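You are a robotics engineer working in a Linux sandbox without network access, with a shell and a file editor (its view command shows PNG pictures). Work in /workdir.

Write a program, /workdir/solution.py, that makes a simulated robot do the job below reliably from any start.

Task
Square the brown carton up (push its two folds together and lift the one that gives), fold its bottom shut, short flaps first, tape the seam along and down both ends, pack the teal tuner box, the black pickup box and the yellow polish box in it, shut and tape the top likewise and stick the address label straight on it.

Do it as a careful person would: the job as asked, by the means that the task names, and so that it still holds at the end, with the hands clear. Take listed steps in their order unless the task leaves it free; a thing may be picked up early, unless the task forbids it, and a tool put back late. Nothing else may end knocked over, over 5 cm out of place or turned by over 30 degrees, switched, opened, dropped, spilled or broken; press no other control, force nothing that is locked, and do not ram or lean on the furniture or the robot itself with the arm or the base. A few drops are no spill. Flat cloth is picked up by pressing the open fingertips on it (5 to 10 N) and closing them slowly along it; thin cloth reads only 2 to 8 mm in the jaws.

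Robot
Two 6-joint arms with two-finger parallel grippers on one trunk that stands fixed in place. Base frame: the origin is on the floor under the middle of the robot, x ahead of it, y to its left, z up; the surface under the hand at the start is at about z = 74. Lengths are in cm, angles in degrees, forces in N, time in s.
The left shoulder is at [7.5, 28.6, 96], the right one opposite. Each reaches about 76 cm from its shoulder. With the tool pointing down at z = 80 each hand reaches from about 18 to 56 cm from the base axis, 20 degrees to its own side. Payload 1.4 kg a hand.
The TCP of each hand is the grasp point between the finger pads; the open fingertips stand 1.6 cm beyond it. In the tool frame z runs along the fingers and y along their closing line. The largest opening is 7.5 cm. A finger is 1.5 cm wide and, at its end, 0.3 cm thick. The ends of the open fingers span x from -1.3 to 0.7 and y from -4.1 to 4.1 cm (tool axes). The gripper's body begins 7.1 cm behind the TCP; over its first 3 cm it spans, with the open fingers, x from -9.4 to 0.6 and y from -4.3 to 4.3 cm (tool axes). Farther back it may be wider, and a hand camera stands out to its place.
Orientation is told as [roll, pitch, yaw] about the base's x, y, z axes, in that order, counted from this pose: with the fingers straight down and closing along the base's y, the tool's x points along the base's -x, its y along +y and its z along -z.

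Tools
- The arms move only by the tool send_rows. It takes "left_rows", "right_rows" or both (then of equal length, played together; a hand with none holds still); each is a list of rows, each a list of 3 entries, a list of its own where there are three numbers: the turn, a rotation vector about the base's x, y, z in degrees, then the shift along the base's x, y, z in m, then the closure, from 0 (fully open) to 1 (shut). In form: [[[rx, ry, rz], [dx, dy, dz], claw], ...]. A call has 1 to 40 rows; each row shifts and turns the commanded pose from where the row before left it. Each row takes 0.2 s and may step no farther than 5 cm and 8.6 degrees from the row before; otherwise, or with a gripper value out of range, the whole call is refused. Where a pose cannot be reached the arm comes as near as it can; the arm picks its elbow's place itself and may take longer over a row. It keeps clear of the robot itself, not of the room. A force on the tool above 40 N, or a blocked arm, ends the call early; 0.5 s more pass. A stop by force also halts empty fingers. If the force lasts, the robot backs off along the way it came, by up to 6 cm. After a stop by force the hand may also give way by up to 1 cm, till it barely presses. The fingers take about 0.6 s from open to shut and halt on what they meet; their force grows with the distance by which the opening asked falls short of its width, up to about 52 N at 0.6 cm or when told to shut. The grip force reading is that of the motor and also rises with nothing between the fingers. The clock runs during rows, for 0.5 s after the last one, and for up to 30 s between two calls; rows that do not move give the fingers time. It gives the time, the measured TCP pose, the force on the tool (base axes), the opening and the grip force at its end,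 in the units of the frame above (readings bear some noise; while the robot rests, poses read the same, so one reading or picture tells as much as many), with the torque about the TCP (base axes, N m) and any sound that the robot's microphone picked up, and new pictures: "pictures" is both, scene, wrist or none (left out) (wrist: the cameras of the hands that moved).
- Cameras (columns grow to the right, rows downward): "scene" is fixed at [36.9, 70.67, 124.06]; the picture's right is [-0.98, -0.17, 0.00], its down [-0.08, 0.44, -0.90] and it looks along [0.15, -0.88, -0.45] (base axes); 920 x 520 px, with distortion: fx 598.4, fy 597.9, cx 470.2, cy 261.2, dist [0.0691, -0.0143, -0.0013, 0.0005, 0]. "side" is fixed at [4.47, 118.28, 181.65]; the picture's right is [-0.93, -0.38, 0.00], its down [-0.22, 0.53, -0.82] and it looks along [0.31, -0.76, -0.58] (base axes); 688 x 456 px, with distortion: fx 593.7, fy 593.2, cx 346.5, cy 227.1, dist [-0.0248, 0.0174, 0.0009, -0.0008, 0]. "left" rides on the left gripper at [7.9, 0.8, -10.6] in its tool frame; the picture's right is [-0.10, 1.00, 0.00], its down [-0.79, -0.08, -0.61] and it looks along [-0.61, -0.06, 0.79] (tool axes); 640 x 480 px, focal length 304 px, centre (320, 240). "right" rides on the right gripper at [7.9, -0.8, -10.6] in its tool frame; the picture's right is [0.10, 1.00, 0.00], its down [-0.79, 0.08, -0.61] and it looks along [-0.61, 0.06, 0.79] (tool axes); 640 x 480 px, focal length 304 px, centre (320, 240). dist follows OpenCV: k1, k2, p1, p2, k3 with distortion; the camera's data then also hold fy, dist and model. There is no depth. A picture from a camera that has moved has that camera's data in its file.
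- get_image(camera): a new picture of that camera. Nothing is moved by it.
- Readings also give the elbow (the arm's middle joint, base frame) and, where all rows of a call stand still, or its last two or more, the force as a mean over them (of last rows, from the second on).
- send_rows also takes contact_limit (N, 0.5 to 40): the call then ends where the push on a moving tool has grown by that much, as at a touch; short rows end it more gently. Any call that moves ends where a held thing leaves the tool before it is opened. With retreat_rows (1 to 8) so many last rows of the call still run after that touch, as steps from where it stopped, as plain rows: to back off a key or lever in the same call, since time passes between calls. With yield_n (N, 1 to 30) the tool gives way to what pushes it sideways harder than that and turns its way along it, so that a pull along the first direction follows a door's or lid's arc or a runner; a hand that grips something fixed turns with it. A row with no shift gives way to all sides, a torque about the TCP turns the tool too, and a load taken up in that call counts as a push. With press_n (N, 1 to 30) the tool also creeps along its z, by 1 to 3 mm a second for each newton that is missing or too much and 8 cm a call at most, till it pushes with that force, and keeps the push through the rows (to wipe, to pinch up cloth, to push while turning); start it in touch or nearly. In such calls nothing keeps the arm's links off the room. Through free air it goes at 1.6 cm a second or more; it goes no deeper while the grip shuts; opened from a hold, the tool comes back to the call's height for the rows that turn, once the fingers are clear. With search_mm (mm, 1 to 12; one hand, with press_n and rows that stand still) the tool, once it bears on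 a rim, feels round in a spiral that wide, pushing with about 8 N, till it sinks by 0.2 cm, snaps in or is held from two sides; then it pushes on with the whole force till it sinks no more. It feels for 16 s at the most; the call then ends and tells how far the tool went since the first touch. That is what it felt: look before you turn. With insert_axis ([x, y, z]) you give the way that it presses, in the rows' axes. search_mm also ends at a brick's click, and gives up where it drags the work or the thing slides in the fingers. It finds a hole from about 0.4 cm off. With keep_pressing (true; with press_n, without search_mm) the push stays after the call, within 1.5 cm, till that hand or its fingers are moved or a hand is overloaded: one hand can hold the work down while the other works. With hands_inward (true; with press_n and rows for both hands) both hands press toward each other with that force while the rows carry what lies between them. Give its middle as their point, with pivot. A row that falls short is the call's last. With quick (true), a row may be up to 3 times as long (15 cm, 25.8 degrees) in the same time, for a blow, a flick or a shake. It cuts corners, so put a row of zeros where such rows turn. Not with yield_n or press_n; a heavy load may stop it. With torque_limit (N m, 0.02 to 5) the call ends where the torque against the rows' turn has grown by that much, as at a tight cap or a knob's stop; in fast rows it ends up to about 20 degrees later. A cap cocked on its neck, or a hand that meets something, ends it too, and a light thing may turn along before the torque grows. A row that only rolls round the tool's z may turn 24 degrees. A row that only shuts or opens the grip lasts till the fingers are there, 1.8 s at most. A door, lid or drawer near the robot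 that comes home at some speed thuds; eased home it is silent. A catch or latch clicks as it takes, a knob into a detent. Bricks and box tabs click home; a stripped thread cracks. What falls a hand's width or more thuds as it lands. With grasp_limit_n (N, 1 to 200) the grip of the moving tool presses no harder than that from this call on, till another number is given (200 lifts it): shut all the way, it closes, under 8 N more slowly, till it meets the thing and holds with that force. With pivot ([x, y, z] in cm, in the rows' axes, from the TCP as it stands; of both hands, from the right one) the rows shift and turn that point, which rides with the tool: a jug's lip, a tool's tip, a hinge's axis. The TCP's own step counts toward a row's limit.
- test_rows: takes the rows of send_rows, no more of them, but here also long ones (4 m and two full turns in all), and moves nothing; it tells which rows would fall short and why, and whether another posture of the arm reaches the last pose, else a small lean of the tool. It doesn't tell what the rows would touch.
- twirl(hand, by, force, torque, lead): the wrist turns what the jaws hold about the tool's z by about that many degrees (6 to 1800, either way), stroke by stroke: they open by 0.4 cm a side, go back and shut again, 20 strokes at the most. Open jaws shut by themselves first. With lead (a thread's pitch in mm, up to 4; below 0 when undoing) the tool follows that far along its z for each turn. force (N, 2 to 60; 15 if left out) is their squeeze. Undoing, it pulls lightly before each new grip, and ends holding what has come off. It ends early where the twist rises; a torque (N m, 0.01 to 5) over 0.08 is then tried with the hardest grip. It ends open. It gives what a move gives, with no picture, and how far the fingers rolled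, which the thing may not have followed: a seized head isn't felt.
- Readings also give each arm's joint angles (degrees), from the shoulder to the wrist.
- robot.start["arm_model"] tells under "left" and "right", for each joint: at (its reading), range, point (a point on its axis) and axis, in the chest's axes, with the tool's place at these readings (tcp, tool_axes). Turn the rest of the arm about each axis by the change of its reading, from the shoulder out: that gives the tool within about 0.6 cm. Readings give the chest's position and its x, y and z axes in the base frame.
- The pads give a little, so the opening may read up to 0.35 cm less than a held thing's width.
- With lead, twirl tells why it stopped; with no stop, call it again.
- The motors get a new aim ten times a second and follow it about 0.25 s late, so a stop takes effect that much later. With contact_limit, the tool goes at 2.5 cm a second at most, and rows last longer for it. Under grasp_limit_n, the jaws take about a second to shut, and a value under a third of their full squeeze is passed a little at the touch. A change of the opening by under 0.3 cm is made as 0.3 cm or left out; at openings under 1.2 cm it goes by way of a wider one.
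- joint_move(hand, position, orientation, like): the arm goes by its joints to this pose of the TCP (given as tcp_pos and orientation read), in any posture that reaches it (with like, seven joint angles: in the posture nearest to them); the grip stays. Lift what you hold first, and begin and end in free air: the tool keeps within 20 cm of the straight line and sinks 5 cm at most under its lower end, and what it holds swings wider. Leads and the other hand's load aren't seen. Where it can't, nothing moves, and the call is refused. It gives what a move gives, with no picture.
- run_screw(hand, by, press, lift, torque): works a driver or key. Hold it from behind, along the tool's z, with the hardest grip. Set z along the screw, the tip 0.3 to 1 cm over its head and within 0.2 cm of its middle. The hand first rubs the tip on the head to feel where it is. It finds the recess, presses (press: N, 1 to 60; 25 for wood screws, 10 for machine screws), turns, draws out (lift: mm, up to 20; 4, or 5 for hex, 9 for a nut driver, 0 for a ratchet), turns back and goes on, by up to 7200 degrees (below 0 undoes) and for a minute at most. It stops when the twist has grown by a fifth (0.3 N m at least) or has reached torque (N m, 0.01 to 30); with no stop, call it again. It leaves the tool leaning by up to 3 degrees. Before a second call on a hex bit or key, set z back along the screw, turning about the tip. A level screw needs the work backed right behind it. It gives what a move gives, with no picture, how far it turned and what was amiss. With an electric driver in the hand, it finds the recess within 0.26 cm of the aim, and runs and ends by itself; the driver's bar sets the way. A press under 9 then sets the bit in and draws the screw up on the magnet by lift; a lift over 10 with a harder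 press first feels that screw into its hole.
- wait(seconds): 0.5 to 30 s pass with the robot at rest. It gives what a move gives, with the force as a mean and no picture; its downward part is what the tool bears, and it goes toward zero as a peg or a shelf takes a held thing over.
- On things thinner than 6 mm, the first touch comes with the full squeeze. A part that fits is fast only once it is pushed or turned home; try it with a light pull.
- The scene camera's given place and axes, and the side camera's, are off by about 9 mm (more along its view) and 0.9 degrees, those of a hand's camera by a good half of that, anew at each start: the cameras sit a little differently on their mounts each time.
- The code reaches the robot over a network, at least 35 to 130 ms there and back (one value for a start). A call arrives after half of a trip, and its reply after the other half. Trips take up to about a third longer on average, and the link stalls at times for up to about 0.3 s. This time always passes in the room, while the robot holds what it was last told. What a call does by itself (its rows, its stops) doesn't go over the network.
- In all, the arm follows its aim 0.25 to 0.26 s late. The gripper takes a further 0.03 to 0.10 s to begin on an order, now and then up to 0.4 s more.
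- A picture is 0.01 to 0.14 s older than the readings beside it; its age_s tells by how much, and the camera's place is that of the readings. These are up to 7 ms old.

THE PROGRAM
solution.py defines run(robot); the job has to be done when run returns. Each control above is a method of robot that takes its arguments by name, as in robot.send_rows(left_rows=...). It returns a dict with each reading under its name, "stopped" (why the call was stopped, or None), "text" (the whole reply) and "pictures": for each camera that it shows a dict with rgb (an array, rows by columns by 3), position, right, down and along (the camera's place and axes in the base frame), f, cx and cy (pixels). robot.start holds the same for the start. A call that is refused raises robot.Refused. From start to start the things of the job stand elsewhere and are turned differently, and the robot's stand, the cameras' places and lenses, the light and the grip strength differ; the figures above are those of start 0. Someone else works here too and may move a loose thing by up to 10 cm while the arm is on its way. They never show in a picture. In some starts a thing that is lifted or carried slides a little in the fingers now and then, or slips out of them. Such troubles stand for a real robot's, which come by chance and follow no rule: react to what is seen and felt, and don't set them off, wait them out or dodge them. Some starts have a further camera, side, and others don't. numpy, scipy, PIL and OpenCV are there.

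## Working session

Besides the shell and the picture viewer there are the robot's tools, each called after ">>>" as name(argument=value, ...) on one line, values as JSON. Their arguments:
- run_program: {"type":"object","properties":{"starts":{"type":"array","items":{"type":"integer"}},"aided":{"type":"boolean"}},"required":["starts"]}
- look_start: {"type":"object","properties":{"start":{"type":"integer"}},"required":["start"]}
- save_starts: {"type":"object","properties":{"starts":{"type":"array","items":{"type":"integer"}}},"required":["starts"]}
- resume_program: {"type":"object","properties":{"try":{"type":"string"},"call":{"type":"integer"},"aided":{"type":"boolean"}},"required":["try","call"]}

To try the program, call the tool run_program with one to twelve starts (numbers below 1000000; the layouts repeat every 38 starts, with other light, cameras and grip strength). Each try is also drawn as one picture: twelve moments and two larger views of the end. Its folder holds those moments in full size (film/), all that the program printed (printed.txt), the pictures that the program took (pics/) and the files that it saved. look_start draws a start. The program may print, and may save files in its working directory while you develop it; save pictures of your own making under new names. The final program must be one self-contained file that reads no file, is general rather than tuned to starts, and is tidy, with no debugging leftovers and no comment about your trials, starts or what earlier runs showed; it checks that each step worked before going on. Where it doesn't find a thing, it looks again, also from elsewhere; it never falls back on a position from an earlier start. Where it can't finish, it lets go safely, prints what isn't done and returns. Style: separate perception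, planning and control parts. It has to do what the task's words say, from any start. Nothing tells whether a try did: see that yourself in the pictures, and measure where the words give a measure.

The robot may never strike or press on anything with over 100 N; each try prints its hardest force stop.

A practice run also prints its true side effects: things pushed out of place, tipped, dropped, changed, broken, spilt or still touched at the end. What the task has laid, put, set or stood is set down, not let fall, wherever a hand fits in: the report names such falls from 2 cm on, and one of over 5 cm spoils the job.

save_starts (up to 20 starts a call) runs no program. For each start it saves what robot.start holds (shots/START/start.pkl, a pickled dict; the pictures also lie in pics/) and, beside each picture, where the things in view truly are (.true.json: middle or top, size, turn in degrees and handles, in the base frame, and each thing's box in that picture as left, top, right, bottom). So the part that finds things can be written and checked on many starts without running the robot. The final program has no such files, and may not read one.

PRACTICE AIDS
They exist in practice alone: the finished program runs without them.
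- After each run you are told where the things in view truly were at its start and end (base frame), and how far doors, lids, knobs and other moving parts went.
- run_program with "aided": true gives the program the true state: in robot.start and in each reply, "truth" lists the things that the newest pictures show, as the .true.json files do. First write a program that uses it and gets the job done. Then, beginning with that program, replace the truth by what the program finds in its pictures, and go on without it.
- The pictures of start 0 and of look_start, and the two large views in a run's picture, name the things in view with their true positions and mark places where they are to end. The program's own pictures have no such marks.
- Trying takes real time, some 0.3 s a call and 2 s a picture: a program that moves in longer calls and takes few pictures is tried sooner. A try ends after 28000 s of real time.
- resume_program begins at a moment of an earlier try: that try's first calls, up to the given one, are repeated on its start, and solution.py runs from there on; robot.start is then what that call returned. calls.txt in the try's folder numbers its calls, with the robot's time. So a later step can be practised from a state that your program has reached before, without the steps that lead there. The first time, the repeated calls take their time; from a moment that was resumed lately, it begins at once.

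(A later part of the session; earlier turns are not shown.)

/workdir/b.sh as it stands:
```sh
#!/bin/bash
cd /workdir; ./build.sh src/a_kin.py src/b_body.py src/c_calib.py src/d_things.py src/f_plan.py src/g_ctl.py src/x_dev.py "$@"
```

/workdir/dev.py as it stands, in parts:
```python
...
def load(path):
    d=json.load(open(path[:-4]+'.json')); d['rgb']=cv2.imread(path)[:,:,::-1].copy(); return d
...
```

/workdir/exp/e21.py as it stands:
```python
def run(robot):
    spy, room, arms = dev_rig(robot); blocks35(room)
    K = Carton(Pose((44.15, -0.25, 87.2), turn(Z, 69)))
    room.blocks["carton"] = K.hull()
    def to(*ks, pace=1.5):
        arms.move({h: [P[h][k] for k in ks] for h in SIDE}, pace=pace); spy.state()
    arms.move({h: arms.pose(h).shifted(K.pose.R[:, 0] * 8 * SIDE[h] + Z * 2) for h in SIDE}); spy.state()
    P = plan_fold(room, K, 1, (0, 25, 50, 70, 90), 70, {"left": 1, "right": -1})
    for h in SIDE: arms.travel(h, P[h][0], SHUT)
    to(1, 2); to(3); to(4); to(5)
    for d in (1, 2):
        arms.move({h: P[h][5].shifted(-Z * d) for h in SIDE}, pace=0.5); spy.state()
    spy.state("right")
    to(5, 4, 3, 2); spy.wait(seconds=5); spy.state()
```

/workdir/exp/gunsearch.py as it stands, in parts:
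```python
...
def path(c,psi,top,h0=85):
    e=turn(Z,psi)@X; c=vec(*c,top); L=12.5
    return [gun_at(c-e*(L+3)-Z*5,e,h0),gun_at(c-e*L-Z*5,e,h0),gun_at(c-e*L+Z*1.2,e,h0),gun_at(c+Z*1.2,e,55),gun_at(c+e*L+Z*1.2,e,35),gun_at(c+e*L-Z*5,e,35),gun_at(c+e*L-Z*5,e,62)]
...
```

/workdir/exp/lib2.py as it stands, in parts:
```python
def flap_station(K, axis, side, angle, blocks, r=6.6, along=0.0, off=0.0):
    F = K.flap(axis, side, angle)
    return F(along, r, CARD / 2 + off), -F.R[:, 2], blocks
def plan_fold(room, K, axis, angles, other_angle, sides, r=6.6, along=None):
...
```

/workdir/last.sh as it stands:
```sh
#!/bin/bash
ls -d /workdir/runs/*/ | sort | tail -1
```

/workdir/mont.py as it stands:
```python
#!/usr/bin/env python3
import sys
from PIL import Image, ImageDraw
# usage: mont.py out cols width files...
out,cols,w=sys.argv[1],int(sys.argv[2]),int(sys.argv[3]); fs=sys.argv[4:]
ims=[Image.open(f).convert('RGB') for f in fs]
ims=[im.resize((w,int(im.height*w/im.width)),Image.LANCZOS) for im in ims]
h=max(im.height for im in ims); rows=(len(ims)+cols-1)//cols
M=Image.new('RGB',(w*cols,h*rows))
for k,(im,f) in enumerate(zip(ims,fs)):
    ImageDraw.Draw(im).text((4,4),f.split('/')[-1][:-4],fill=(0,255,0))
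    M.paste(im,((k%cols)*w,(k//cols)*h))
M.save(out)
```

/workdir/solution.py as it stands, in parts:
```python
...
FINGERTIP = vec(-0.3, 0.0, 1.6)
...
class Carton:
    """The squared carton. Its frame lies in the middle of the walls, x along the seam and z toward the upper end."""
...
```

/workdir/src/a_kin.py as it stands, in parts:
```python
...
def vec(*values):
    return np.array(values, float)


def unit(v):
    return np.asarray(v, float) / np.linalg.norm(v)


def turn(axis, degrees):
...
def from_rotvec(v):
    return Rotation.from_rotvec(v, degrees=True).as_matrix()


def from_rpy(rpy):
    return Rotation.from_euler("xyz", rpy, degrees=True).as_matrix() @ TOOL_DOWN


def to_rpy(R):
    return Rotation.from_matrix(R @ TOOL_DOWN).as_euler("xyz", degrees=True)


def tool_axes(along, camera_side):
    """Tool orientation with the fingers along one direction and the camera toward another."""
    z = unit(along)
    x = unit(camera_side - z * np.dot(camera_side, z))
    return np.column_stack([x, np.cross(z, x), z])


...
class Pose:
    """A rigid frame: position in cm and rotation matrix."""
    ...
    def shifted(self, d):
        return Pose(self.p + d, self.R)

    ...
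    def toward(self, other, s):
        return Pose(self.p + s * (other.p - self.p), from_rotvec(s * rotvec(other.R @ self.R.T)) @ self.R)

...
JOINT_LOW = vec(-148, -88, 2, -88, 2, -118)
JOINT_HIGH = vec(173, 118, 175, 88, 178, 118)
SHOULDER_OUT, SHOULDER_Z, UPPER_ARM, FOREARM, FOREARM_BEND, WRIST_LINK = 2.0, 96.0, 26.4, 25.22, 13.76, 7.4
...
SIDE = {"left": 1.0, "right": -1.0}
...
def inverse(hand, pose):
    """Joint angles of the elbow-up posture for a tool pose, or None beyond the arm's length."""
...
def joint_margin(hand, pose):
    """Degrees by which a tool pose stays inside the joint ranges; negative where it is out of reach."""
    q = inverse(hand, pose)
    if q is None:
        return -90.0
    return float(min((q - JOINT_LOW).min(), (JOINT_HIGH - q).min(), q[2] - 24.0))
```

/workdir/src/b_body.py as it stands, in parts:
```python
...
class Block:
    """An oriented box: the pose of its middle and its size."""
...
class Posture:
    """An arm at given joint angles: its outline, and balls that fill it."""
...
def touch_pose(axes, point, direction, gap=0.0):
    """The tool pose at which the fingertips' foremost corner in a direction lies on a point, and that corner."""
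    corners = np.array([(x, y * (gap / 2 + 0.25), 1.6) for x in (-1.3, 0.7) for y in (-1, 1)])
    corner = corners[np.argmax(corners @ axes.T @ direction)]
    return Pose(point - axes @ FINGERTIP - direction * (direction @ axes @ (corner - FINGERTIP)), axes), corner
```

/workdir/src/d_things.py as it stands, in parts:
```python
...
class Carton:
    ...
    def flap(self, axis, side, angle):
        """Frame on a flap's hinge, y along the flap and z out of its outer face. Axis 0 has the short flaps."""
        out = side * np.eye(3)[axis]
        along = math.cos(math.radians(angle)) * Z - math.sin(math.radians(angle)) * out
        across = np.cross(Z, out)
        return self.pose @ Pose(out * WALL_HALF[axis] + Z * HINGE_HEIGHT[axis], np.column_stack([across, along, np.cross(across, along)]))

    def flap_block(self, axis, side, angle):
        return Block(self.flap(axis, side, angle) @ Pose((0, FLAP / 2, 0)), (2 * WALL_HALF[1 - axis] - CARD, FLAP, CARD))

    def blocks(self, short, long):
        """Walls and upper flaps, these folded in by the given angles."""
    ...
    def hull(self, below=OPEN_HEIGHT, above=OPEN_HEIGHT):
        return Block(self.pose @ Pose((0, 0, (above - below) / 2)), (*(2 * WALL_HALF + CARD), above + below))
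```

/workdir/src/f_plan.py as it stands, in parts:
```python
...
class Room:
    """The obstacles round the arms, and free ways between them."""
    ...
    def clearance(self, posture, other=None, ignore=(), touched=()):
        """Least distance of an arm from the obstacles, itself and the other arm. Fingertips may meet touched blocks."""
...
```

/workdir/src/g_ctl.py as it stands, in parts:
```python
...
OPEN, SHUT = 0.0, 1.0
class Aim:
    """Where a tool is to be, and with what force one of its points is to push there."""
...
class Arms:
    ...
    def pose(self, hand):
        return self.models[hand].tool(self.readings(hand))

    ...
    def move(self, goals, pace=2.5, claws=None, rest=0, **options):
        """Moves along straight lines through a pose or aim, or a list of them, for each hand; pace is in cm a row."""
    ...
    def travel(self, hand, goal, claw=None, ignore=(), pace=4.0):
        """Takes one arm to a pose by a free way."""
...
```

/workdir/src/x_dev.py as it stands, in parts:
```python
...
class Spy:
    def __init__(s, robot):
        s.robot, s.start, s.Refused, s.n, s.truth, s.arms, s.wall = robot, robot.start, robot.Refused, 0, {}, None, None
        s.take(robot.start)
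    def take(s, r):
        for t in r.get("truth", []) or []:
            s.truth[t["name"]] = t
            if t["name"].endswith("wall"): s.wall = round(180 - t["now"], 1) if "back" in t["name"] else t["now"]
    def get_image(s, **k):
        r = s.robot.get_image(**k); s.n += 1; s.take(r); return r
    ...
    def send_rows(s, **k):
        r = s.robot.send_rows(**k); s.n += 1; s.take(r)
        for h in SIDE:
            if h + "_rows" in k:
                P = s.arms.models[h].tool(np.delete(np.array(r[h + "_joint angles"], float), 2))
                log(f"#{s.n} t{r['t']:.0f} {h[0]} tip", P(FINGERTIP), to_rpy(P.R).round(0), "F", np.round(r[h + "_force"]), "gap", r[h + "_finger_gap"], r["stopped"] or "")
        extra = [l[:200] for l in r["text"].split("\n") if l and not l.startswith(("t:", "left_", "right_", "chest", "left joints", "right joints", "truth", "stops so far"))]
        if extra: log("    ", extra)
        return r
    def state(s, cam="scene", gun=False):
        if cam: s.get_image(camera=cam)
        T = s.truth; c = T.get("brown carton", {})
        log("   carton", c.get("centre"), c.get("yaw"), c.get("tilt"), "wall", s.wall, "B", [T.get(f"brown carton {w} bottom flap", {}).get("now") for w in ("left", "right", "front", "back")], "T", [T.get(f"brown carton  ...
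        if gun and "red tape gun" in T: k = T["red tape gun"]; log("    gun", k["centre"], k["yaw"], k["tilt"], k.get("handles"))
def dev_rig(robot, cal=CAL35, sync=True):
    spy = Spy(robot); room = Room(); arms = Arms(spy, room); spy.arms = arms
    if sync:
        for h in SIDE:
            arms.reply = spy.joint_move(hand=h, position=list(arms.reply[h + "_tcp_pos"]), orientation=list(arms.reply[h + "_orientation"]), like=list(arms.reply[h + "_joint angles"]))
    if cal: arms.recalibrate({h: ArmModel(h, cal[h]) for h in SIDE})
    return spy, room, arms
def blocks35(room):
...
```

>>> resume_program(try="runs/033_start35", call=74, aided=true)

```text
start 35: the program crashed; ended at 104 s after 2 calls; force stops 0; side effects: none; picture: runs/034_start35/film.png
truly, at the start (base frame, cm): brown carton middle [46.5, 5.5, 74.2], turned -90.0 degrees; teal tuner box middle [42.6, -37.8, 76.0], turned 83.0 degrees; brown carton inside top [42.0, 5.5, 82.3], turned -90.0 degrees; black pickup box middle [34.5, -32.0, 75.7], turned -90.0 degrees; yellow polish box middle [48.4, -27.3, 75.7], turned 3.0 degrees; address label middle [63.5, -33.0, 81.5], turned -90.0 degrees; brown carton front bottom flap middle [37.4, 5.5, 74.2], turned to 0.0 degrees (shut 90.0, open 0.0); brown carton left bottom flap middle [37.8, 8.5, 74.8], turned to 0.0 degrees (shut 90.0, open 0.0); brown carton back bottom flap middle [37.4, -10.5, 75.1], turned to 0.0 degrees (shut 90.0, open 0.0); brown carton left wall middle [46.5, 8.5, 74.8], turned to 2.0 degrees (shut 90.0, open 0.0); brown carton back wall middle [46.5, -10.5, 75.1], turned to 178.0 degrees (shut 90.0, open 0.0); brown carton back top flap middle [55.6, -10.5, 75.1], turned to 0.0 degrees (shut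 90.0, open 0.0); brown carton left top flap middle [55.2, 8.5, 74.8], turned to 0.0 degrees (shut 90.0, open 0.0); brown carton front top flap middle [55.6, 5.5, 74.2], turned to 0.0 degrees (shut 90.0, open 0.0); red tape gun middle [48.9, 27.2, 76.9], turned 5.0 degrees; label feeder middle [66.1, -33.0, 77.7], turned -90.0 degrees
truly, at the end (base frame, cm): brown carton middle [36.6, 3.0, 87.1], turned -111.0 degrees; teal tuner box middle [42.6, -37.8, 76.0], turned 83.0 degrees; brown carton inside top [44.3, 0.1, 91.6], turned -111.0 degrees; black pickup box middle [34.5, -32.0, 75.7], turned -90.0 degrees; yellow polish box middle [48.5, -28.6, 75.7], turned -1.0 degrees; address label middle [63.5, -33.0, 81.5], turned -90.0 degrees; brown carton right bottom flap middle [41.5, -7.6, 94.0], turned to 56.9 degrees (shut 90.0, open 0.0); brown carton left bottom flap middle [46.8, 7.0, 93.9], turned to 58.9 degrees (shut 90.0, open 0.0); brown carton front bottom flap middle [36.5, 3.0, 96.3], turned to -1.5 degrees (shut 90.0, open 0.0); brown carton left wall middle [48.1, 10.2, 87.1], turned to 87.5 degrees (shut 90.0, open 0.0); brown carton back bottom flap middle [51.8, -3.5, 96.3], turned to -1.5 degrees (shut 90.0, open 0.0); brown carton right wall middle [40.2, -10.7, 87.1], turned to 87.5 degrees (shut 90.0, open 0.0); brown carton back wall middle [51.7, -3.5, 87.1], turned to 92.5 degrees (shut 90.0, open 0.0); brown carton left top flap middle [48.1, 10.1, 78.4], turned to 1.2 degrees (shut 90.0, open 0.0); brown carton right top flap middle [40.2, -10.7, 78.4], turned to -0.0 degrees (shut 90.0, open 0.0); brown carton front top flap middle [36.6, 3.0, 78.0], turned to -0.0 degrees (shut 90.0, open 0.0)
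truly, parts that move: brown carton front bottom flap turns from 90 (shut) to 0 (open) degrees: 0 at the start, -1.5 to 0.2 on the way, -1.5 at the end; brown carton left bottom flap turns from 90 (shut) to 0 (open) degrees: 0 at the start, 0 to 115.7 on the way, 58.9 at the end; brown carton back bottom flap turns from 90 (shut) to 0 (open) degrees: 0 at the start, -1.5 to 0 on the way, -1.5 at the end; brown carton left wall turns from 90 (shut) to 0 (open) degrees: 2 at the start, 2 to 87.6 on the way, 87.5 at the end; brown carton back wall turns from 90 (shut) to 0 (open) degrees: 178 at the start, 92.4 to 178 on the way, 92.5 at the end; brown carton back top flap turns from 90 (shut) to 0 (open) degrees: 0 at the start, 0 to 0.5 on the way, 0.5 at the end; brown carton left top flap turns from 90 (shut) to 0 (open) degrees: 0 at the start, 0 to 1.2 on the way, 1.2 at the end; brown carton front top flap turns from 90 (shut) to 0 (open) degrees: 0 at the start, -0.3 to 0.2 on the way, -0 at the end
Traceback (most recent call last):
  File "solution.py", line 768, in run
    arms.move({h: arms.pose(h).shifted(K.pose.R[:, 0] * 8 * SIDE[h] + Z * 2) for h in SIDE}); spy.state()
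    ~~~~~~~~~^^^^^^^^^^^^^^^^^^^^^^^^^^^^^^^^^^^^^^^^^^^^^^^^^^^^^^^^^^^^^^^^^^^^^^^^^^^^^^^
  File "solution.py", line 650, in move
    return self.play({hand: track[1:] + track[-1:] * rest for hand, track in tracks.items()}, claws, **options)
           ~~~~~~~~~^^^^^^^^^^^^^^^^^^^^^^^^^^^^^^^^^^^^^^^^^^^^^^^^^^^^^^^^^^^^^^^^^^^^^^^^^^^^^^^^^^^^^^^^^^^
  File "solution.py", line 618, in play
    commands = {hand: [self.command[hand]] + [self.command_for(hand, aim) for aim in track] for hand, track in tracks.items()}
                                              ~~~~~~~~~~~~~~~~^^^^^^^^^^^
  File "solution.py", line 612, in command_for
    raise Trouble(f"a place is out of the {hand} arm's reach")
<run_path>.Trouble: a place is out of the left arm's reach
```

```bash
cd /workdir; cut -c1-150 $(./last.sh)log.txt | grep -v 'margin'; python3 mont.py pics/m.png 3 520 $(ls $(./last.sh)pics/*.png | tail -8 | head -8 | sed -n '1,3p;5,6p;8p')
```

```text
(no output)
```

View /workdir/pics/m.png

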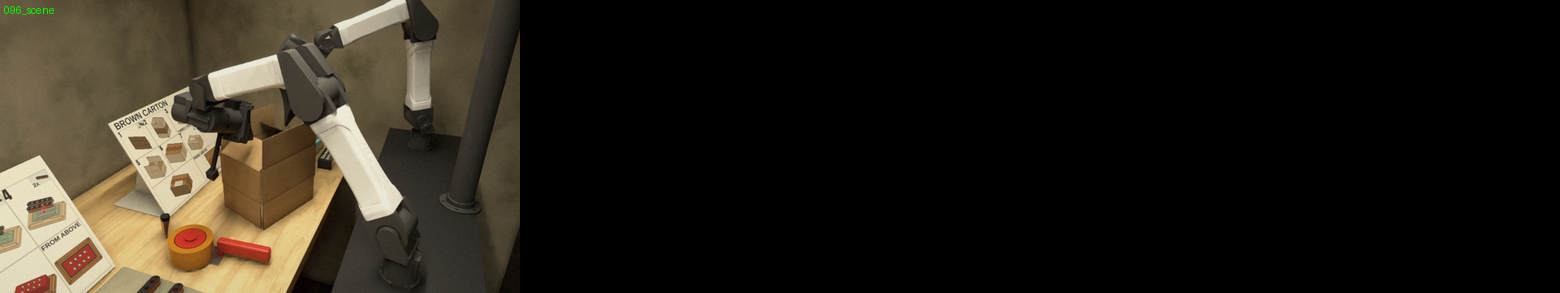

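```bash
cd /workdir; python3 - <<'E'
s=open('/workdir/src/a_kin.py').read()
s=s.replace("""    return float(min((q - JOINT_LOW).min(), (JOINT_HIGH - q).min(), q[2] - 24.0))""","""    stretch = 5 * (UPPER_ARM + FOREARM) * (1 - math.cos(math.radians(q[2] - FOREARM_BEND) / 2))
    return float(min((q - JOINT_LOW).min(), (JOINT_HIGH - q).min(), stretch))""")
s=s.replace("Degrees by which a tool pose stays inside the joint ranges; negative where it is out of reach.","Degrees by which a pose stays inside the joint ranges (5 for each cm of reach left); negative beyond them.")
open('/workdir/src/a_kin.py','w').write(s)
s=open('/workdir/src/x_dev.py').read()
s=s.replace("""        s.take(robot.start)
""","""        s.take(robot.start); s.dump = open("replies.pkl", "wb")
""")
s=s.replace("""        r = s.robot.send_rows(**k); s.n += 1; s.take(r)
""","""        r = s.robot.send_rows(**k); s.n += 1; s.take(r)
        pickle.dump((s.n, {a: b for a, b in r.items() if a != "pictures"}, dict(s.truth)), s.dump); s.dump.flush()
""")
s=s.replace("""            s.truth[t["name"]] = t
""","""            s.truth[t["name"]] = t
            if t["name"].endswith("wall"): s.axis = np.array(t["axis"])
""")
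s=s.replace("""    def state(s,""","""    def carton(s):
        c = s.truth["brown carton"]; ey = -unit(s.axis); ex = turn(Z, c["yaw"]) @ X; ex = unit(ex - ey * (ex @ ey)); ez = np.cross(ex, ey)
        w = math.radians(s.wall)
        return Pose(np.array(c["centre"]) + ez * (0.17 + 8 * math.sin(w)) + ex * 8 * math.cos(w), np.column_stack([ex, -ez, ey]))
    def upper(s):
        P = s.carton(); up = P.R[2, 2] > 0
        ex = P.R[:, 0] * np.sign(P.R[1, 0]); yaw = math.degrees(math.atan2(ex[1], ex[0]))
        return Carton(Pose(P.p, turn(Z, yaw + (90 - s.wall) * 0.0)))
    def gun(s):
        k = s.truth["red tape gun"]; return Pose(k["centre"], turn(Z, k["yaw"]))
    def state(s,""")
open('/workdir/src/x_dev.py','w').write(s)
E
cat > mock.py <<'E'
#!/usr/bin/env python3
# dry run of solution.py without physics: mock.py RUN_DIR [local call number]
import sys, os, pickle, runpy, numpy as np, time
src = os.path.abspath(sys.argv[1]); os.makedirs('/tmp/mock', exist_ok=True); os.chdir('/tmp/mock')
G = runpy.run_path('/workdir/solution.py'); globals().update({k: G[k] for k in ('Pose','from_rpy','to_rpy','from_rotvec','inverse')})
if src.endswith('.pkl'):
    r = pickle.load(open(src, 'rb')); import glob, json
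    truth = {t['name']: t for f in glob.glob(os.path.dirname(src) + '/pics/*.true.json') for t in json.load(open(f))['things']}
else:
    f = open(src + '/replies.pkl', 'rb'); want = int(sys.argv[2]) if len(sys.argv) > 2 else 10**9
    while True:
        try: n, rr, tt = pickle.load(f)
        except EOFError: break
        r, truth = rr, tt
        if n >= want: break
class Robot:
    class Refused(Exception): pass
    def __init__(s):
        s.r = dict(r, truth=list(truth.values()), stopped=None, text='', pictures={}); s.start = dict(s.r)
        s.P = {h: Pose(r[h + '_tcp_pos'], from_rpy(r[h + '_orientation'])) for h in ('left', 'right')}
    def send_rows(s, **k):
        for h in s.P:
            rows = k.get(h + '_rows')
            if not rows: continue
            assert 1 <= len(rows) <= 40
            for w, d, c in rows:
                assert np.linalg.norm(w) <= 8.6 and np.linalg.norm(d) <= 0.05 and 0 <= c <= 1
                s.P[h] = Pose(s.P[h].p + 100 * np.array(d), from_rotvec(w) @ s.P[h].R)
            n = len(rows)
            s.r.update({h + '_tcp_pos': list(s.P[h].p), h + '_orientation': list(to_rpy(s.P[h].R)), h + '_joint angles': list(np.insert(inverse(h, s.P[h]), 2, 0)), h + '_finger_gap': round(max(7.5 * (1 - c), float(os.environ.get('GAP', 0))), 2)})
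        s.r['t'] += 0.2 * n + 0.6
        return dict(s.r)
    def get_image(s, camera): return dict(s.r, pictures={camera: dict(rgb=np.zeros((480, 640, 3), np.uint8), f=304, cx=320, cy=240)})
    def joint_move(s, **k): return dict(s.r)
    def wait(s, **k): return dict(s.r)
t = time.time(); R = Robot(); G['run'](R); print('mock ok; robot time', round(R.r['t'] - r['t']), 'cpu', round(time.time() - t))
E
chmod +x mock.py
sed -i 's/    arms.move({h: arms.pose(h).shifted(K.pose.R\[:, 0\] \* 8 \* SIDE\[h\] + Z \* 2) for h in SIDE}); spy.state()/    arms.move({h: arms.pose(h).shifted(vec(-2, 6 * SIDE[h], 1.5)) for h in SIDE}); spy.state()/' exp/e21.py; ./b.sh exp/lib2.py exp/e21.py
cat > /tmp/t.py <<'E'
exec(open('/workdir/dev.py').read())
R=from_rpy([-4,-71,-97]); P=Pose(vec(46.14,5.13,96.65)-R@FINGERTIP,R)
print(joint_margin('left',P),joint_margin('left',P.shifted(vec(-2,6,1.5))),inverse('left',P))
E
python3 /tmp/t.py
```

```text
16.969744984769846 -3.6186748985660984 [ 12.07  39.81  69.49  68.27  18.97 -86.05]
```

```bash
cd /workdir; sed -i 's/vec(-2, 6 \* SIDE\[h\], 1.5)/vec(0, 1 * SIDE[h], 5)/' exp/e21.py; ./b.sh exp/lib2.py exp/e21.py
```

```text
(no output)
```

>>> resume_program(try="runs/033_start35", call=74, aided=true)

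```text
start 35: the program ran to its end; ended at 142 s after 23 calls; force stops 2, the hardest at 44 N; side effects: post carton back bottom is still touched; post carton front bottom is still touched; picture: runs/035_start35/film.png
truly, at the start (base frame, cm): brown carton middle [46.5, 5.5, 74.2], turned -90.0 degrees; teal tuner box middle [42.6, -37.8, 76.0], turned 83.0 degrees; brown carton inside top [42.0, 5.5, 82.3], turned -90.0 degrees; black pickup box middle [34.5, -32.0, 75.7], turned -90.0 degrees; yellow polish box middle [48.4, -27.3, 75.7], turned 3.0 degrees; address label middle [63.5, -33.0, 81.5], turned -90.0 degrees; brown carton front bottom flap middle [37.4, 5.5, 74.2], turned to 0.0 degrees (shut 90.0, open 0.0); brown carton left bottom flap middle [37.8, 8.5, 74.8], turned to 0.0 degrees (shut 90.0, open 0.0); brown carton back bottom flap middle [37.4, -10.5, 75.1], turned to 0.0 degrees (shut 90.0, open 0.0); brown carton left wall middle [46.5, 8.5, 74.8], turned to 2.0 degrees (shut 90.0, open 0.0); brown carton back wall middle [46.5, -10.5, 75.1], turned to 178.0 degrees (shut 90.0, open 0.0); brown carton back top flap middle [55.6, -10.5, 75.1], turned to 0.0 degrees (shut 90.0, open 0.0); brown carton left top flap middle [55.2, 8.5, 74.8], turned to 0.0 degrees (shut 90.0, open 0.0); brown carton front top flap middle [55.6, 5.5, 74.2], turned to 0.0 degrees (shut 90.0, open 0.0); red tape gun middle [48.9, 27.2, 76.9], turned 5.0 degrees; label feeder middle [66.1, -33.0, 77.7], turned -90.0 degrees
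truly, at the end (base frame, cm): brown carton middle [39.9, 3.7, 87.1], turned -116.0 degrees; teal tuner box middle [42.6, -37.8, 76.0], turned 83.0 degrees; black pickup box middle [34.5, -32.0, 75.7], turned -90.0 degrees; yellow polish box middle [48.5, -28.6, 75.7], turned -1.0 degrees; address label middle [63.5, -33.0, 81.5], turned -90.0 degrees; brown carton back bottom flap middle [54.3, -3.4, 96.3], turned to 4.5 degrees (shut 90.0, open 0.0); brown carton front bottom flap middle [40.2, 3.5, 96.3], turned to 4.4 degrees (shut 90.0, open 0.0); brown carton left bottom flap middle [50.6, 7.0, 93.9], turned to 58.8 degrees (shut 90.0, open 0.0); brown carton back wall middle [54.6, -3.5, 87.1], turned to 90.0 degrees (shut 90.0, open 0.0); brown carton right bottom flap middle [43.8, -6.9, 94.0], turned to 56.9 degrees (shut 90.0, open 0.0); brown carton front top flap middle [40.0, 3.6, 78.0], turned to 1.3 degrees (shut 90.0, open 0.0); brown carton right wall middle [42.3, -10.0, 87.1], turned to 90.0 degrees (shut 90.0, open 0.0); brown carton left wall middle [52.2, 10.1, 87.1], turned to 90.0 degrees (shut 90.0, open 0.0); brown carton back top flap middle [54.5, -3.5, 78.0], turned to 0.5 degrees (shut 90.0, open 0.0); brown carton right top flap middle [42.3, -10.0, 78.4], turned to -0.0 degrees (shut 90.0, open 0.0); brown carton left top flap middle [52.1, 10.0, 78.4], turned to 1.2 degrees (shut 90.0, open 0.0)
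truly, parts that move: brown carton front bottom flap turns from 90 (shut) to 0 (open) degrees: 0 at the start, -1.5 to 4.6 on the way, 4.4 at the end; brown carton left bottom flap turns from 90 (shut) to 0 (open) degrees: 0 at the start, 0 to 59 on the way, 58.8 at the end; brown carton back bottom flap turns from 90 (shut) to 0 (open) degrees: 0 at the start, -1.5 to 4.7 on the way, 4.5 at the end; brown carton left wall turns from 90 (shut) to 0 (open) degrees: 2 at the start, 2 to 90 on the way, 90 at the end; brown carton back wall turns from 90 (shut) to 0 (open) degrees: 178 at the start, 90 to 178 on the way, 90 at the end; brown carton back top flap turns from 90 (shut) to 0 (open) degrees: 0 at the start, 0 to 12.9 on the way, 0.5 at the end; brown carton left top flap turns from 90 (shut) to 0 (open) degrees: 0 at the start, 0 to 1.2 on the way, 1.2 at the end; brown carton front top flap turns from 90 (shut) to 0 (open) degrees: 0 at the start, -6.5 to 1.5 on the way, 1.3 at the end
```

```bash
cd /workdir; cut -c1-150 $(./last.sh)log.txt | grep -v 'margin'; python3 mont.py pics/m.png 3 520 $(ls $(./last.sh)pics/*.png | tail -8 | head -8 | sed -n '1,3p;5,6p;8p')
```

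```text
#3 t105 l tip [ 46.08   6.11 101.75] [ -4. -71. -97.] F [-7. -1. -1.] gap 0.0 
#3 t105 r tip [ 41.68  -7.89 101.04] [ -8. -43.  82.] F [-2. -0. -3.] gap 0.0 
   carton [36.6, 3.0, 87.1] -111.0 90 wall 87.5 B [58.9, 56.9, -1.5, -1.5] T [1.2, -0.0, -0.0, 0.7]
#5 t115 l tip [33.63  3.85 98.84] [-41. -44.  37.] F [-0.  1.  1.] gap 0.0 
#6 t119 r tip [55.05 -4.56 98.93] [ 83. -20.   2.] F [ 1. -1.  2.] gap 0.0 
#7 t122 l tip [37.32  2.79 96.52] [-34. -43.  31.] F [-11.   6.  -0.] gap 0.0 
#7 t122 r tip [52.22 -3.11 98.66] [ 67. -24.   6.] F [13. -4.  3.] gap 0.0 
   carton [36.7, 2.9, 87.1] -112.0 90 wall 90.0 B [58.9, 56.9, 4.4, 4.6] T [1.2, -0.0, 0.0, 2.1]
#9 t123 l tip [37.74  2.8  93.39] [-27. -41.  25.] F [-17.   8.  -1.] gap 0.0 
#9 t123 r tip [52.86 -2.48 97.75] [ 50. -30.  10.] F [ 7. -7.  4.] gap 0.0 
   carton [37.3, 2.6, 87.1] -110.0 90 wall 90.0 B [58.9, 56.9, 4.4, 4.6] T [1.2, -0.0, -1.4, 2.9]
#11 t125 l tip [37.97  2.78 91.28] [-25. -39.  22.] F [-20.   7.   8.] gap 0.0 
#11 t125 r tip [53.55 -1.82 96.77] [ 43. -18.  -4.] F [ 14. -13.  11.] gap 0.0 
   carton [37.7, 2.6, 87.1] -107.0 90 wall 90.0 B [58.9, 56.9, 1.9, 4.7] T [1.2, -0.0, 0.2, 1.9]
#13 t127 l tip [39.44  2.76 91.2 ] [-20. -30.  23.] F [-27.  11.   9.] gap 0.0 
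#13 t127 r tip [55.91 -2.39 95.35] [ 34. -15. -22.] F [ 17. -22.  18.] gap 0.0 
   carton [39.6, 2.8, 87.1] -106.0 91 wall 89.9 B [59.0, 56.9, 4.6, 4.7] T [1.2, -0.0, -6.5, 12.9]
#15 t128 l tip [39.19  3.2  90.75] [-19. -30.  22.] F [-2.  1.  0.] gap 0.0 stopped in row 2 (right hand): the force on the tool passed its limit at 4
#15 t128 r tip [58.14 -2.3  96.38] [ 36. -21. -24.] F [-0. -2.  3.] gap 0.0 stopped in row 2 (right hand): the force on the tool passed its limit at 4
     ['stopped in row 2 (right hand): the force on the tool passed its limit at 42 N (the readings are from after the stop); the commanded pose is now
   carton [40.2, 2.9, 87.1] -108.0 90 wall 90.0 B [58.8, 56.8, 3.3, 4.6] T [1.2, -0.0, 1.5, 0.1]
#17 t133 l tip [40.08  2.89 90.08] [-21. -31.  24.] F [-3.  1.  1.] gap 0.0 stopped in row 24 (right hand): the force on the tool passed its limit at 
#17 t133 r tip [59.21 -1.7  96.02] [ 39. -21. -26.] F [ 2. -1.  4.] gap 0.0 stopped in row 24 (right hand): the force on the tool passed its limit at 
     ['stopped in row 24 (right hand): the force on the tool passed its limit at 44 N (the readings are from after the stop); the commanded pose is no
   carton [40.8, 2.9, 87.1] -110.0 90 wall 90.0 B [58.8, 56.9, 4.3, 4.6] T [1.2, -0.0, 0.2, 1.5]
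   carton [40.8, 2.9, 87.1] -110.0 90 wall 90.0 B [58.8, 56.9, 4.4, 4.6] T [1.2, -0.0, 0.2, 1.5]
#20 t136 l tip [38.71  3.9  90.01] [-17. -29.  23.] F [-4.  3.  1.] gap 0.0 stopped in row 11 (right hand): the arm was blocked (hand on something out
#20 t136 r tip [57.78 -1.44 95.45] [ 38. -17. -25.] F [-2. -2. -0.] gap 0.0 stopped in row 11 (right hand): the arm was blocked (hand on something out
     ['stopped in row 11 (right hand): the arm was blocked (hand on something outside); the commanded pose is now the measured one']
   carton [39.9, 3.7, 87.1] -116.0 90 wall 90.0 B [58.8, 56.9, 4.4, 4.5] T [1.2, -0.0, 1.4, 0.5]
   carton [39.9, 3.7, 87.1] -116.0 90 wall 90.0 B [58.8, 56.9, 4.4, 4.5] T [1.2, -0.0, 1.3, 0.5]
```

View /workdir/pics/m.png

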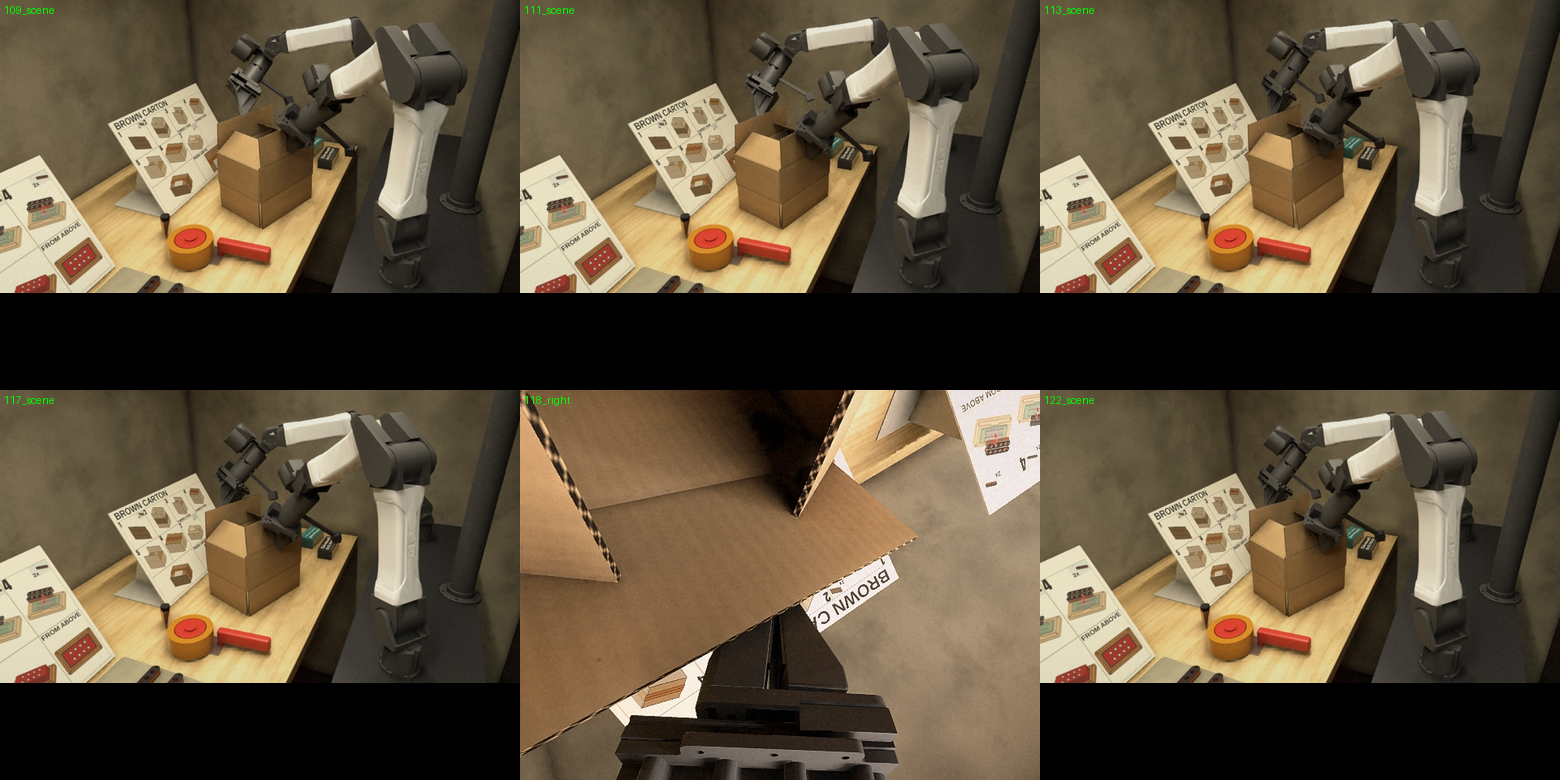

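```bash
cd /workdir; cat > exp/e22.py <<'E'
def run(robot):
    spy, room, arms = dev_rig(robot); blocks35(room)
    K = Carton(Pose((43.9, -0.9, 87.2), turn(Z, 69)))
    room.blocks["carton"] = K.hull()
    angles = (0, 25, 50, 75, 100, 115, 130)
    P = plan_fold(room, K, 0, angles, 0, {"left": 1, "right": -1}, r=6.8)
    for h in SIDE: arms.travel(h, P[h][0], SHUT)
    def aim(h, k, F):
        a = angles[max(k - 1, 0)]
        return Aim(P[h][k], -K.flap(0, SIDE[h], a).R[:, 2] * F * min(1, a / 50))
    def to(*ks, pace=1.5, F=3):
        arms.move({h: [aim(h, k, F) for k in ks] for h in SIDE}, pace=pace); spy.state()
    to(1, 2, 3, 4, 5); spy.wait(seconds=20); to(4, 3, 2, F=0)
    to(3, 4, 5, 6, 7); to(6, 5, 4, 3, F=0)
    for a in (145, 165):
        to(4, 5, 6, 7)
        def deep(h, a):
            R = turn(K.flap(0, SIDE[h], 0).R[:, 0], 0) @ tool_axes(-Z, K.pose.R[:, 0] * SIDE[h])
            p, d, _ = flap_station(K, 0, SIDE[h], a, None, 6.5)
            return Aim(touch_pose(P[h][7].R, p, d)[0].toward(touch_pose(R, p, d)[0], 0.7), d * 3)
        arms.move({"right": deep("right", a), "left": aim("left", 5, 3)}, pace=0.8); spy.state()
        to(7, 6, 5, 4, 3, F=0)
E
./b.sh exp/lib2.py exp/e22.py; cat > /tmp/mk.py <<'E'
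import pickle,re,sys
exec(open('/workdir/dev.py').read())
r=pickle.load(open('/workdir/shots/35/start.pkl','rb')); r.pop('pictures')
for h,tip,o in (('left',(50.6,11.21,91.48),(-54,-26,-4)),('right',(38.32,-15.75,91.2),(45,2,-44))):
    R=from_rpy(o); P=Pose(vec(*tip)-R@FINGERTIP,R); r[h+'_tcp_pos']=list(P.p); r[h+'_orientation']=list(o); r[h+'_joint angles']=list(np.insert(inverse(h,P),2,0)); r[h+'_finger_gap']=0
pickle.dump((1,r,{}),open('/workdir/runs/032_start35/replies.pkl','wb'))
E
python3 /tmp/mk.py; ./mock.py runs/032_start35; grep margin /tmp/mock/log.txt
```

```text
mock ok; robot time 53 cpu 5
left [49.14 12.75 98.7 ] [  8. -44. -83.] margin 36.09 ease 3.65
left [48.24 10.41 98.7 ] [  8. -44. -83.] margin 39.25 ease 3.54
left [47.07  7.35 98.31] [  8. -44. -83.] margin 43.76 ease 3.51
left [46.11  4.86 96.52] [ -9. -41. -77.] margin 26.1 ease 3.41
left [45.63  3.6  94.49] [ -6. -57. -97.] margin 19.27 ease 3.23
left [45.44  3.11 91.71] [ -8. -44. -97.] margin 14.27 ease 3.16
left [45.52  3.33 90.05] [ -8. -44. -97.] margin 17.65 ease 2.15
left [45.78  4.   88.37] [   5.  -28. -101.] margin 34.4 ease 2.14
right [ 38.68 -14.51  98.7 ] [ -8. -44.  83.] margin 40.93 ease 3.65
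right [ 39.57 -12.18  98.7 ] [ -8. -44.  83.] margin 43.76 ease 3.56
right [40.75 -9.1  98.29] [ -8. -44.  83.] margin 47.52 ease 3.64
right [41.71 -6.62 96.46] [ -8. -44.  83.] margin 53.17 ease 3.56
right [42.19 -5.36 94.31] [ -8. -44.  83.] margin 57.82 ease 3.52
right [42.36 -4.91 91.71] [ -8. -44.  83.] margin 58.11 ease 3.51
right [42.26 -5.17 89.95] [  2. -31.  59.] margin 53.46 ease 2.69
right [42.03 -5.78 88.41] [-12. -38.  64.] margin 57.18 ease 1.29
```

>>> resume_program(try="runs/032_start35", call=56, aided=true)

```text
start 35: the program ran to its end; ended at 151 s after 25 calls; force stops 0; side effects: none; picture: runs/036_start35/film.png
truly, at the start (base frame, cm): brown carton middle [46.5, 5.5, 74.2], turned -90.0 degrees; teal tuner box middle [42.6, -37.8, 76.0], turned 83.0 degrees; brown carton inside top [42.0, 5.5, 82.3], turned -90.0 degrees; black pickup box middle [34.5, -32.0, 75.7], turned -90.0 degrees; yellow polish box middle [48.4, -27.3, 75.7], turned 3.0 degrees; address label middle [63.5, -33.0, 81.5], turned -90.0 degrees; brown carton front bottom flap middle [37.4, 5.5, 74.2], turned to 0.0 degrees (shut 90.0, open 0.0); brown carton left bottom flap middle [37.8, 8.5, 74.8], turned to 0.0 degrees (shut 90.0, open 0.0); brown carton back bottom flap middle [37.4, -10.5, 75.1], turned to 0.0 degrees (shut 90.0, open 0.0); brown carton left wall middle [46.5, 8.5, 74.8], turned to 2.0 degrees (shut 90.0, open 0.0); brown carton back wall middle [46.5, -10.5, 75.1], turned to 178.0 degrees (shut 90.0, open 0.0); brown carton back top flap middle [55.6, -10.5, 75.1], turned to 0.0 degrees (shut 90.0, open 0.0); brown carton left top flap middle [55.2, 8.5, 74.8], turned to 0.0 degrees (shut 90.0, open 0.0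); brown carton front top flap middle [55.6, 5.5, 74.2], turned to 0.0 degrees (shut 90.0, open 0.0); red tape gun middle [48.9, 27.2, 76.9], turned 5.0 degrees; label feeder middle [66.1, -33.0, 77.7], turned -90.0 degrees
truly, at the end (base frame, cm): brown carton middle [35.7, 1.1, 87.1], turned -115.0 degrees; teal tuner box middle [42.6, -37.8, 76.0], turned 83.0 degrees; brown carton inside top [43.1, -2.3, 91.6], turned -115.0 degrees; black pickup box middle [34.5, -32.0, 75.7], turned -90.0 degrees; yellow polish box middle [48.5, -28.6, 75.7], turned -1.0 degrees; address label middle [63.5, -33.0, 81.5], turned -90.0 degrees; brown carton right bottom flap middle [40.2, -9.2, 92.6], turned to 78.8 degrees (shut 90.0, open 0.0); brown carton left bottom flap middle [45.9, 4.1, 93.1], turned to 71.8 degrees (shut 90.0, open 0.0); brown carton back bottom flap middle [50.4, -6.3, 96.3], turned to -1.4 degrees (shut 90.0, open 0.0); brown carton front bottom flap middle [35.6, 1.2, 96.3], turned to -1.4 degrees (shut 90.0, open 0.0); brown carton left wall middle [47.7, 7.6, 87.1], turned to 87.6 degrees (shut 90.0, open 0.0); brown carton right wall middle [38.4, -12.8, 87.1], turned to 87.6 degrees (shut 90.0, open 0.0); brown carton back wall middle [50.3, -6.3, 87.1], turned to 92.4 degrees (shut 90.0, open 0.0); brown carton left top flap middle [47.7, 7.5, 78.4], turned to 1.2 degrees (shut 90.0, open 0.0); brown carton right top flap middle [38.3, -12.7, 78.4], turned to -0.0 degrees (shut 90.0, open 0.0); brown carton back top flap middle [50.3, -6.3, 78.0], turned to 0.9 degrees (shut 90.0, open 0.0)
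truly, parts that move: brown carton front bottom flap turns from 90 (shut) to 0 (open) degrees: 0 at the start, -1.5 to 0.2 on the way, -1.4 at the end; brown carton left bottom flap turns from 90 (shut) to 0 (open) degrees: 0 at the start, 0 to 128.2 on the way, 71.8 at the end; brown carton back bottom flap turns from 90 (shut) to 0 (open) degrees: 0 at the start, -1.5 to 0 on the way, -1.4 at the end; brown carton left wall turns from 90 (shut) to 0 (open) degrees: 2 at the start, 2 to 87.6 on the way, 87.6 at the end; brown carton back wall turns from 90 (shut) to 0 (open) degrees: 178 at the start, 92.4 to 178 on the way, 92.4 at the end; brown carton back top flap turns from 90 (shut) to 0 (open) degrees: 0 at the start, 0 to 1 on the way, 0.9 at the end; brown carton left top flap turns from 90 (shut) to 0 (open) degrees: 0 at the start, 0 to 1.2 on the way, 1.2 at the end; brown carton front top flap turns from 90 (shut) to 0 (open) degrees: 0 at the start, -0.9 to 0 on the way, -0.3 at the end
```

```bash
cd /workdir; cut -c1-150 $(./last.sh)log.txt | grep -v 'margin' | grep -v ' l tip'
```

```text
#4 t84 r tip [ 38.76 -14.58  98.64] [ -8. -44.  83.] F [3. 1. 1.] gap 0.0 
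#5 t88 r tip [42.26 -5.11 91.66] [ -8. -43.  83.] F [-1. -0.  5.] gap 0.0 
   carton [36.9, 3.2, 87.1] -112.0 90 wall 87.6 B [88.4, 91.5, -1.5, -1.5] T [1.2, -0.0, -0.9, 1.0]
#8 t112 r tip [40.96 -9.11 98.13] [ -8. -44.  83.] F [2. 1. 0.] gap 0.0 
   carton [36.8, 3.3, 87.1] -112.0 90 wall 87.6 B [52.5, 54.6, -1.5, -1.5] T [1.2, -0.0, -0.4, 1.0]
#10 t118 r tip [42.09 -5.67 88.26] [-13. -38.  65.] F [3. 2. 2.] gap 0.0 
   carton [36.9, 3.3, 87.1] -112.0 90 wall 87.6 B [121.3, 123.5, -1.4, -1.5] T [1.2, -0.0, -0.4, 1.0]
#12 t122 r tip [41.76 -6.66 96.14] [ -8. -43.  83.] F [-1.  1. -2.] gap 0.0 
   carton [36.9, 3.3, 87.1] -112.0 90 wall 87.6 B [63.3, 64.8, -1.4, -1.4] T [1.2, -0.0, -0.4, 1.0]
#14 t128 r tip [41.95 -5.73 88.33] [-12. -38.  64.] F [4. 3. 2.] gap 0.0 
   carton [36.9, 3.3, 87.1] -112.0 90 wall 87.6 B [121.7, 123.8, -1.4, -1.4] T [1.2, -0.0, -0.4, 1.0]
#16 t131 r tip [41.51 -7.11 86.96] [ -4. -11.  66.] F [-4. -2.  0.] gap 0.0 
   carton [36.3, 1.9, 87.1] -112.0 90 wall 87.6 B [93.8, 130.7, -1.4, -1.4] T [1.2, -0.0, -0.4, 0.9]
#18 t137 r tip [41.68 -6.54 96.18] [ -8. -43.  83.] F [ 0.  0. -1.] gap 0.0 
   carton [36.3, 1.9, 87.1] -112.0 90 wall 87.6 B [67.8, 75.1, -1.4, -1.4] T [1.2, -0.0, -0.4, 0.9]
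#20 t142 r tip [41.8  -6.03 88.  ] [-12. -37.  64.] F [4. 2. 2.] gap 0.0 
   carton [36.3, 1.9, 87.1] -112.0 90 wall 87.6 B [128.2, 120.8, -1.4, -1.4] T [1.2, -0.0, -0.3, 0.9]
#22 t145 r tip [40.7  -8.89 85.79] [ -4. -11.  66.] F [-2. -0.  1.] gap 0.0 
   carton [35.5, 0.2, 87.1] -113.0 90 wall 87.6 B [91.9, 136.9, -1.4, -1.4] T [1.2, -0.0, -0.3, 0.9]
#24 t151 r tip [41.77 -6.61 96.17] [ -8. -43.  83.] F [ 0.  1. -1.] gap 0.0 
   carton [35.7, 1.1, 87.1] -115.0 90 wall 87.6 B [71.8, 78.8, -1.4, -1.4] T [1.2, -0.0, -0.3, 0.9]
```

```bash
cd /workdir
cat > /tmp/t.py <<'E'
exec(open('/workdir/dev.py').read())
room=Room(); room.blocks["wall"] = Block(Pose((50, -56, 100)), (200, 20, 200))
def fin(K,end,y,rho,dz=0):
    ex=K.pose.R[:,0]*end
    R=turn(K.pose.R[:,0],rho)@tool_axes(ex-Z,ex+Z)
    return Pose(K.pose(0,y,4.87+dz)-R@vec(-5.4,0,-2.5),R)
for cx in (34,44,50):
 for psi in (0,20,35,50,65,90):
  out=[]
  for h in SIDE:
    best=[]
    for end in (1,-1):
      for side in (1,-1):
        for rho in (-20,-10,0,10,20):
          w=9
          for zc in (87.2,79.3):
            K=Carton(Pose((cx,0,zc),turn(Z,psi)))
            bl=[K.flap_block(1,side,0),K.flap_block(1,-side,0),K.flap_block(1,-side,50)]
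            for dz in (0,5):
              P=fin(K,end,side*2.8,rho,dz)
              m=joint_margin(h,P)
              w=min(w,m/5 if m<3 else min(m/5,3*room.clearance(Posture(h,inverse(h,P),0),None,(),bl)))
          best.append((round(w,1),end,side,rho))
    best.sort(reverse=True); out.append(best[:2])
  print(cx,psi,out)
E
python3 /tmp/t.py
```

```text
34 0 [[(-1.4, 1, -1, -20), (-1.9, 1, -1, -10)], [(-1.4, 1, 1, 20), (-1.9, 1, 1, 10)]]
34 20 [[(1.1, 1, 1, 0), (0.2, 1, -1, 0)], [(-5.0, 1, 1, 20), (-5.9, 1, 1, 10)]]
34 35 [[(1.1, 1, 1, 0), (-0.2, 1, 1, 10)], [(-7.6, 1, 1, 20), (-8.6, 1, 1, 10)]]
34 50 [[(1.1, -1, 1, 0), (-0.2, -1, 1, 10)], [(-9.2, 1, -1, -20), (-10.2, 1, -1, -10)]]
34 65 [[(1.1, -1, 1, 0), (-0.1, -1, -1, 0)], [(-6.6, 1, -1, -20), (-7.5, 1, -1, -10)]]
34 90 [[(-2.2, -1, -1, -20), (-2.7, -1, -1, -10)], [(-2.2, 1, -1, -20), (-2.7, 1, -1, -10)]]
44 0 [[(-3.3, 1, -1, -20), (-4.0, 1, -1, -10)], [(-3.3, 1, 1, 20), (-4.0, 1, 1, 10)]]
44 20 [[(0.6, 1, -1, -20), (0.3, 1, -1, -10)], [(-6.6, 1, 1, 20), (-7.6, 1, 1, 10)]]
44 35 [[(1.1, 1, 1, 0), (-0.2, 1, 1, 10)], [(-9.1, 1, 1, 20), (-10.2, 1, 1, 10)]]
44 50 [[(-0.4, 1, 1, -10), (-0.4, 1, -1, -20)], [(-7.7, 1, -1, -20), (-8.8, 1, 1, -20)]]
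44 65 [[(1.1, -1, 1, 0), (-0.2, -1, 1, 10)], [(-5.2, 1, -1, -20), (-6.2, 1, 1, -20)]]
44 90 [[(-0.8, -1, -1, -20), (-1.2, -1, -1, -10)], [(-0.8, 1, -1, -20), (-1.2, 1, -1, -10)]]
50 0 [[(-4.1, 1, -1, -20), (-4.9, 1, 1, -20)], [(-4.1, 1, 1, 20), (-4.9, 1, 1, 10)]]
50 20 [[(-0.4, 1, -1, -20), (-0.9, 1, -1, -10)], [(-7.3, 1, 1, 20), (-8.3, 1, -1, 20)]]
50 35 [[(1.1, 1, 1, 0), (-0.2, 1, -1, -10)], [(-9.6, 1, -1, -20), (-9.8, 1, 1, 20)]]
50 50 [[(-0.4, 1, 1, -10), (-0.4, 1, -1, -20)], [(-7.1, 1, -1, -20), (-8.0, 1, 1, -20)]]
50 65 [[(-0.4, -1, 1, -10), (-0.4, -1, -1, -20)], [(-4.7, 1, -1, -20), (-5.5, 1, 1, -20)]]
50 90 [[(-0.1, -1, -1, -20), (-0.5, -1, -1, -10)], [(-0.1, 1, -1, -20), (-0.5, 1, -1, -10)]]
```

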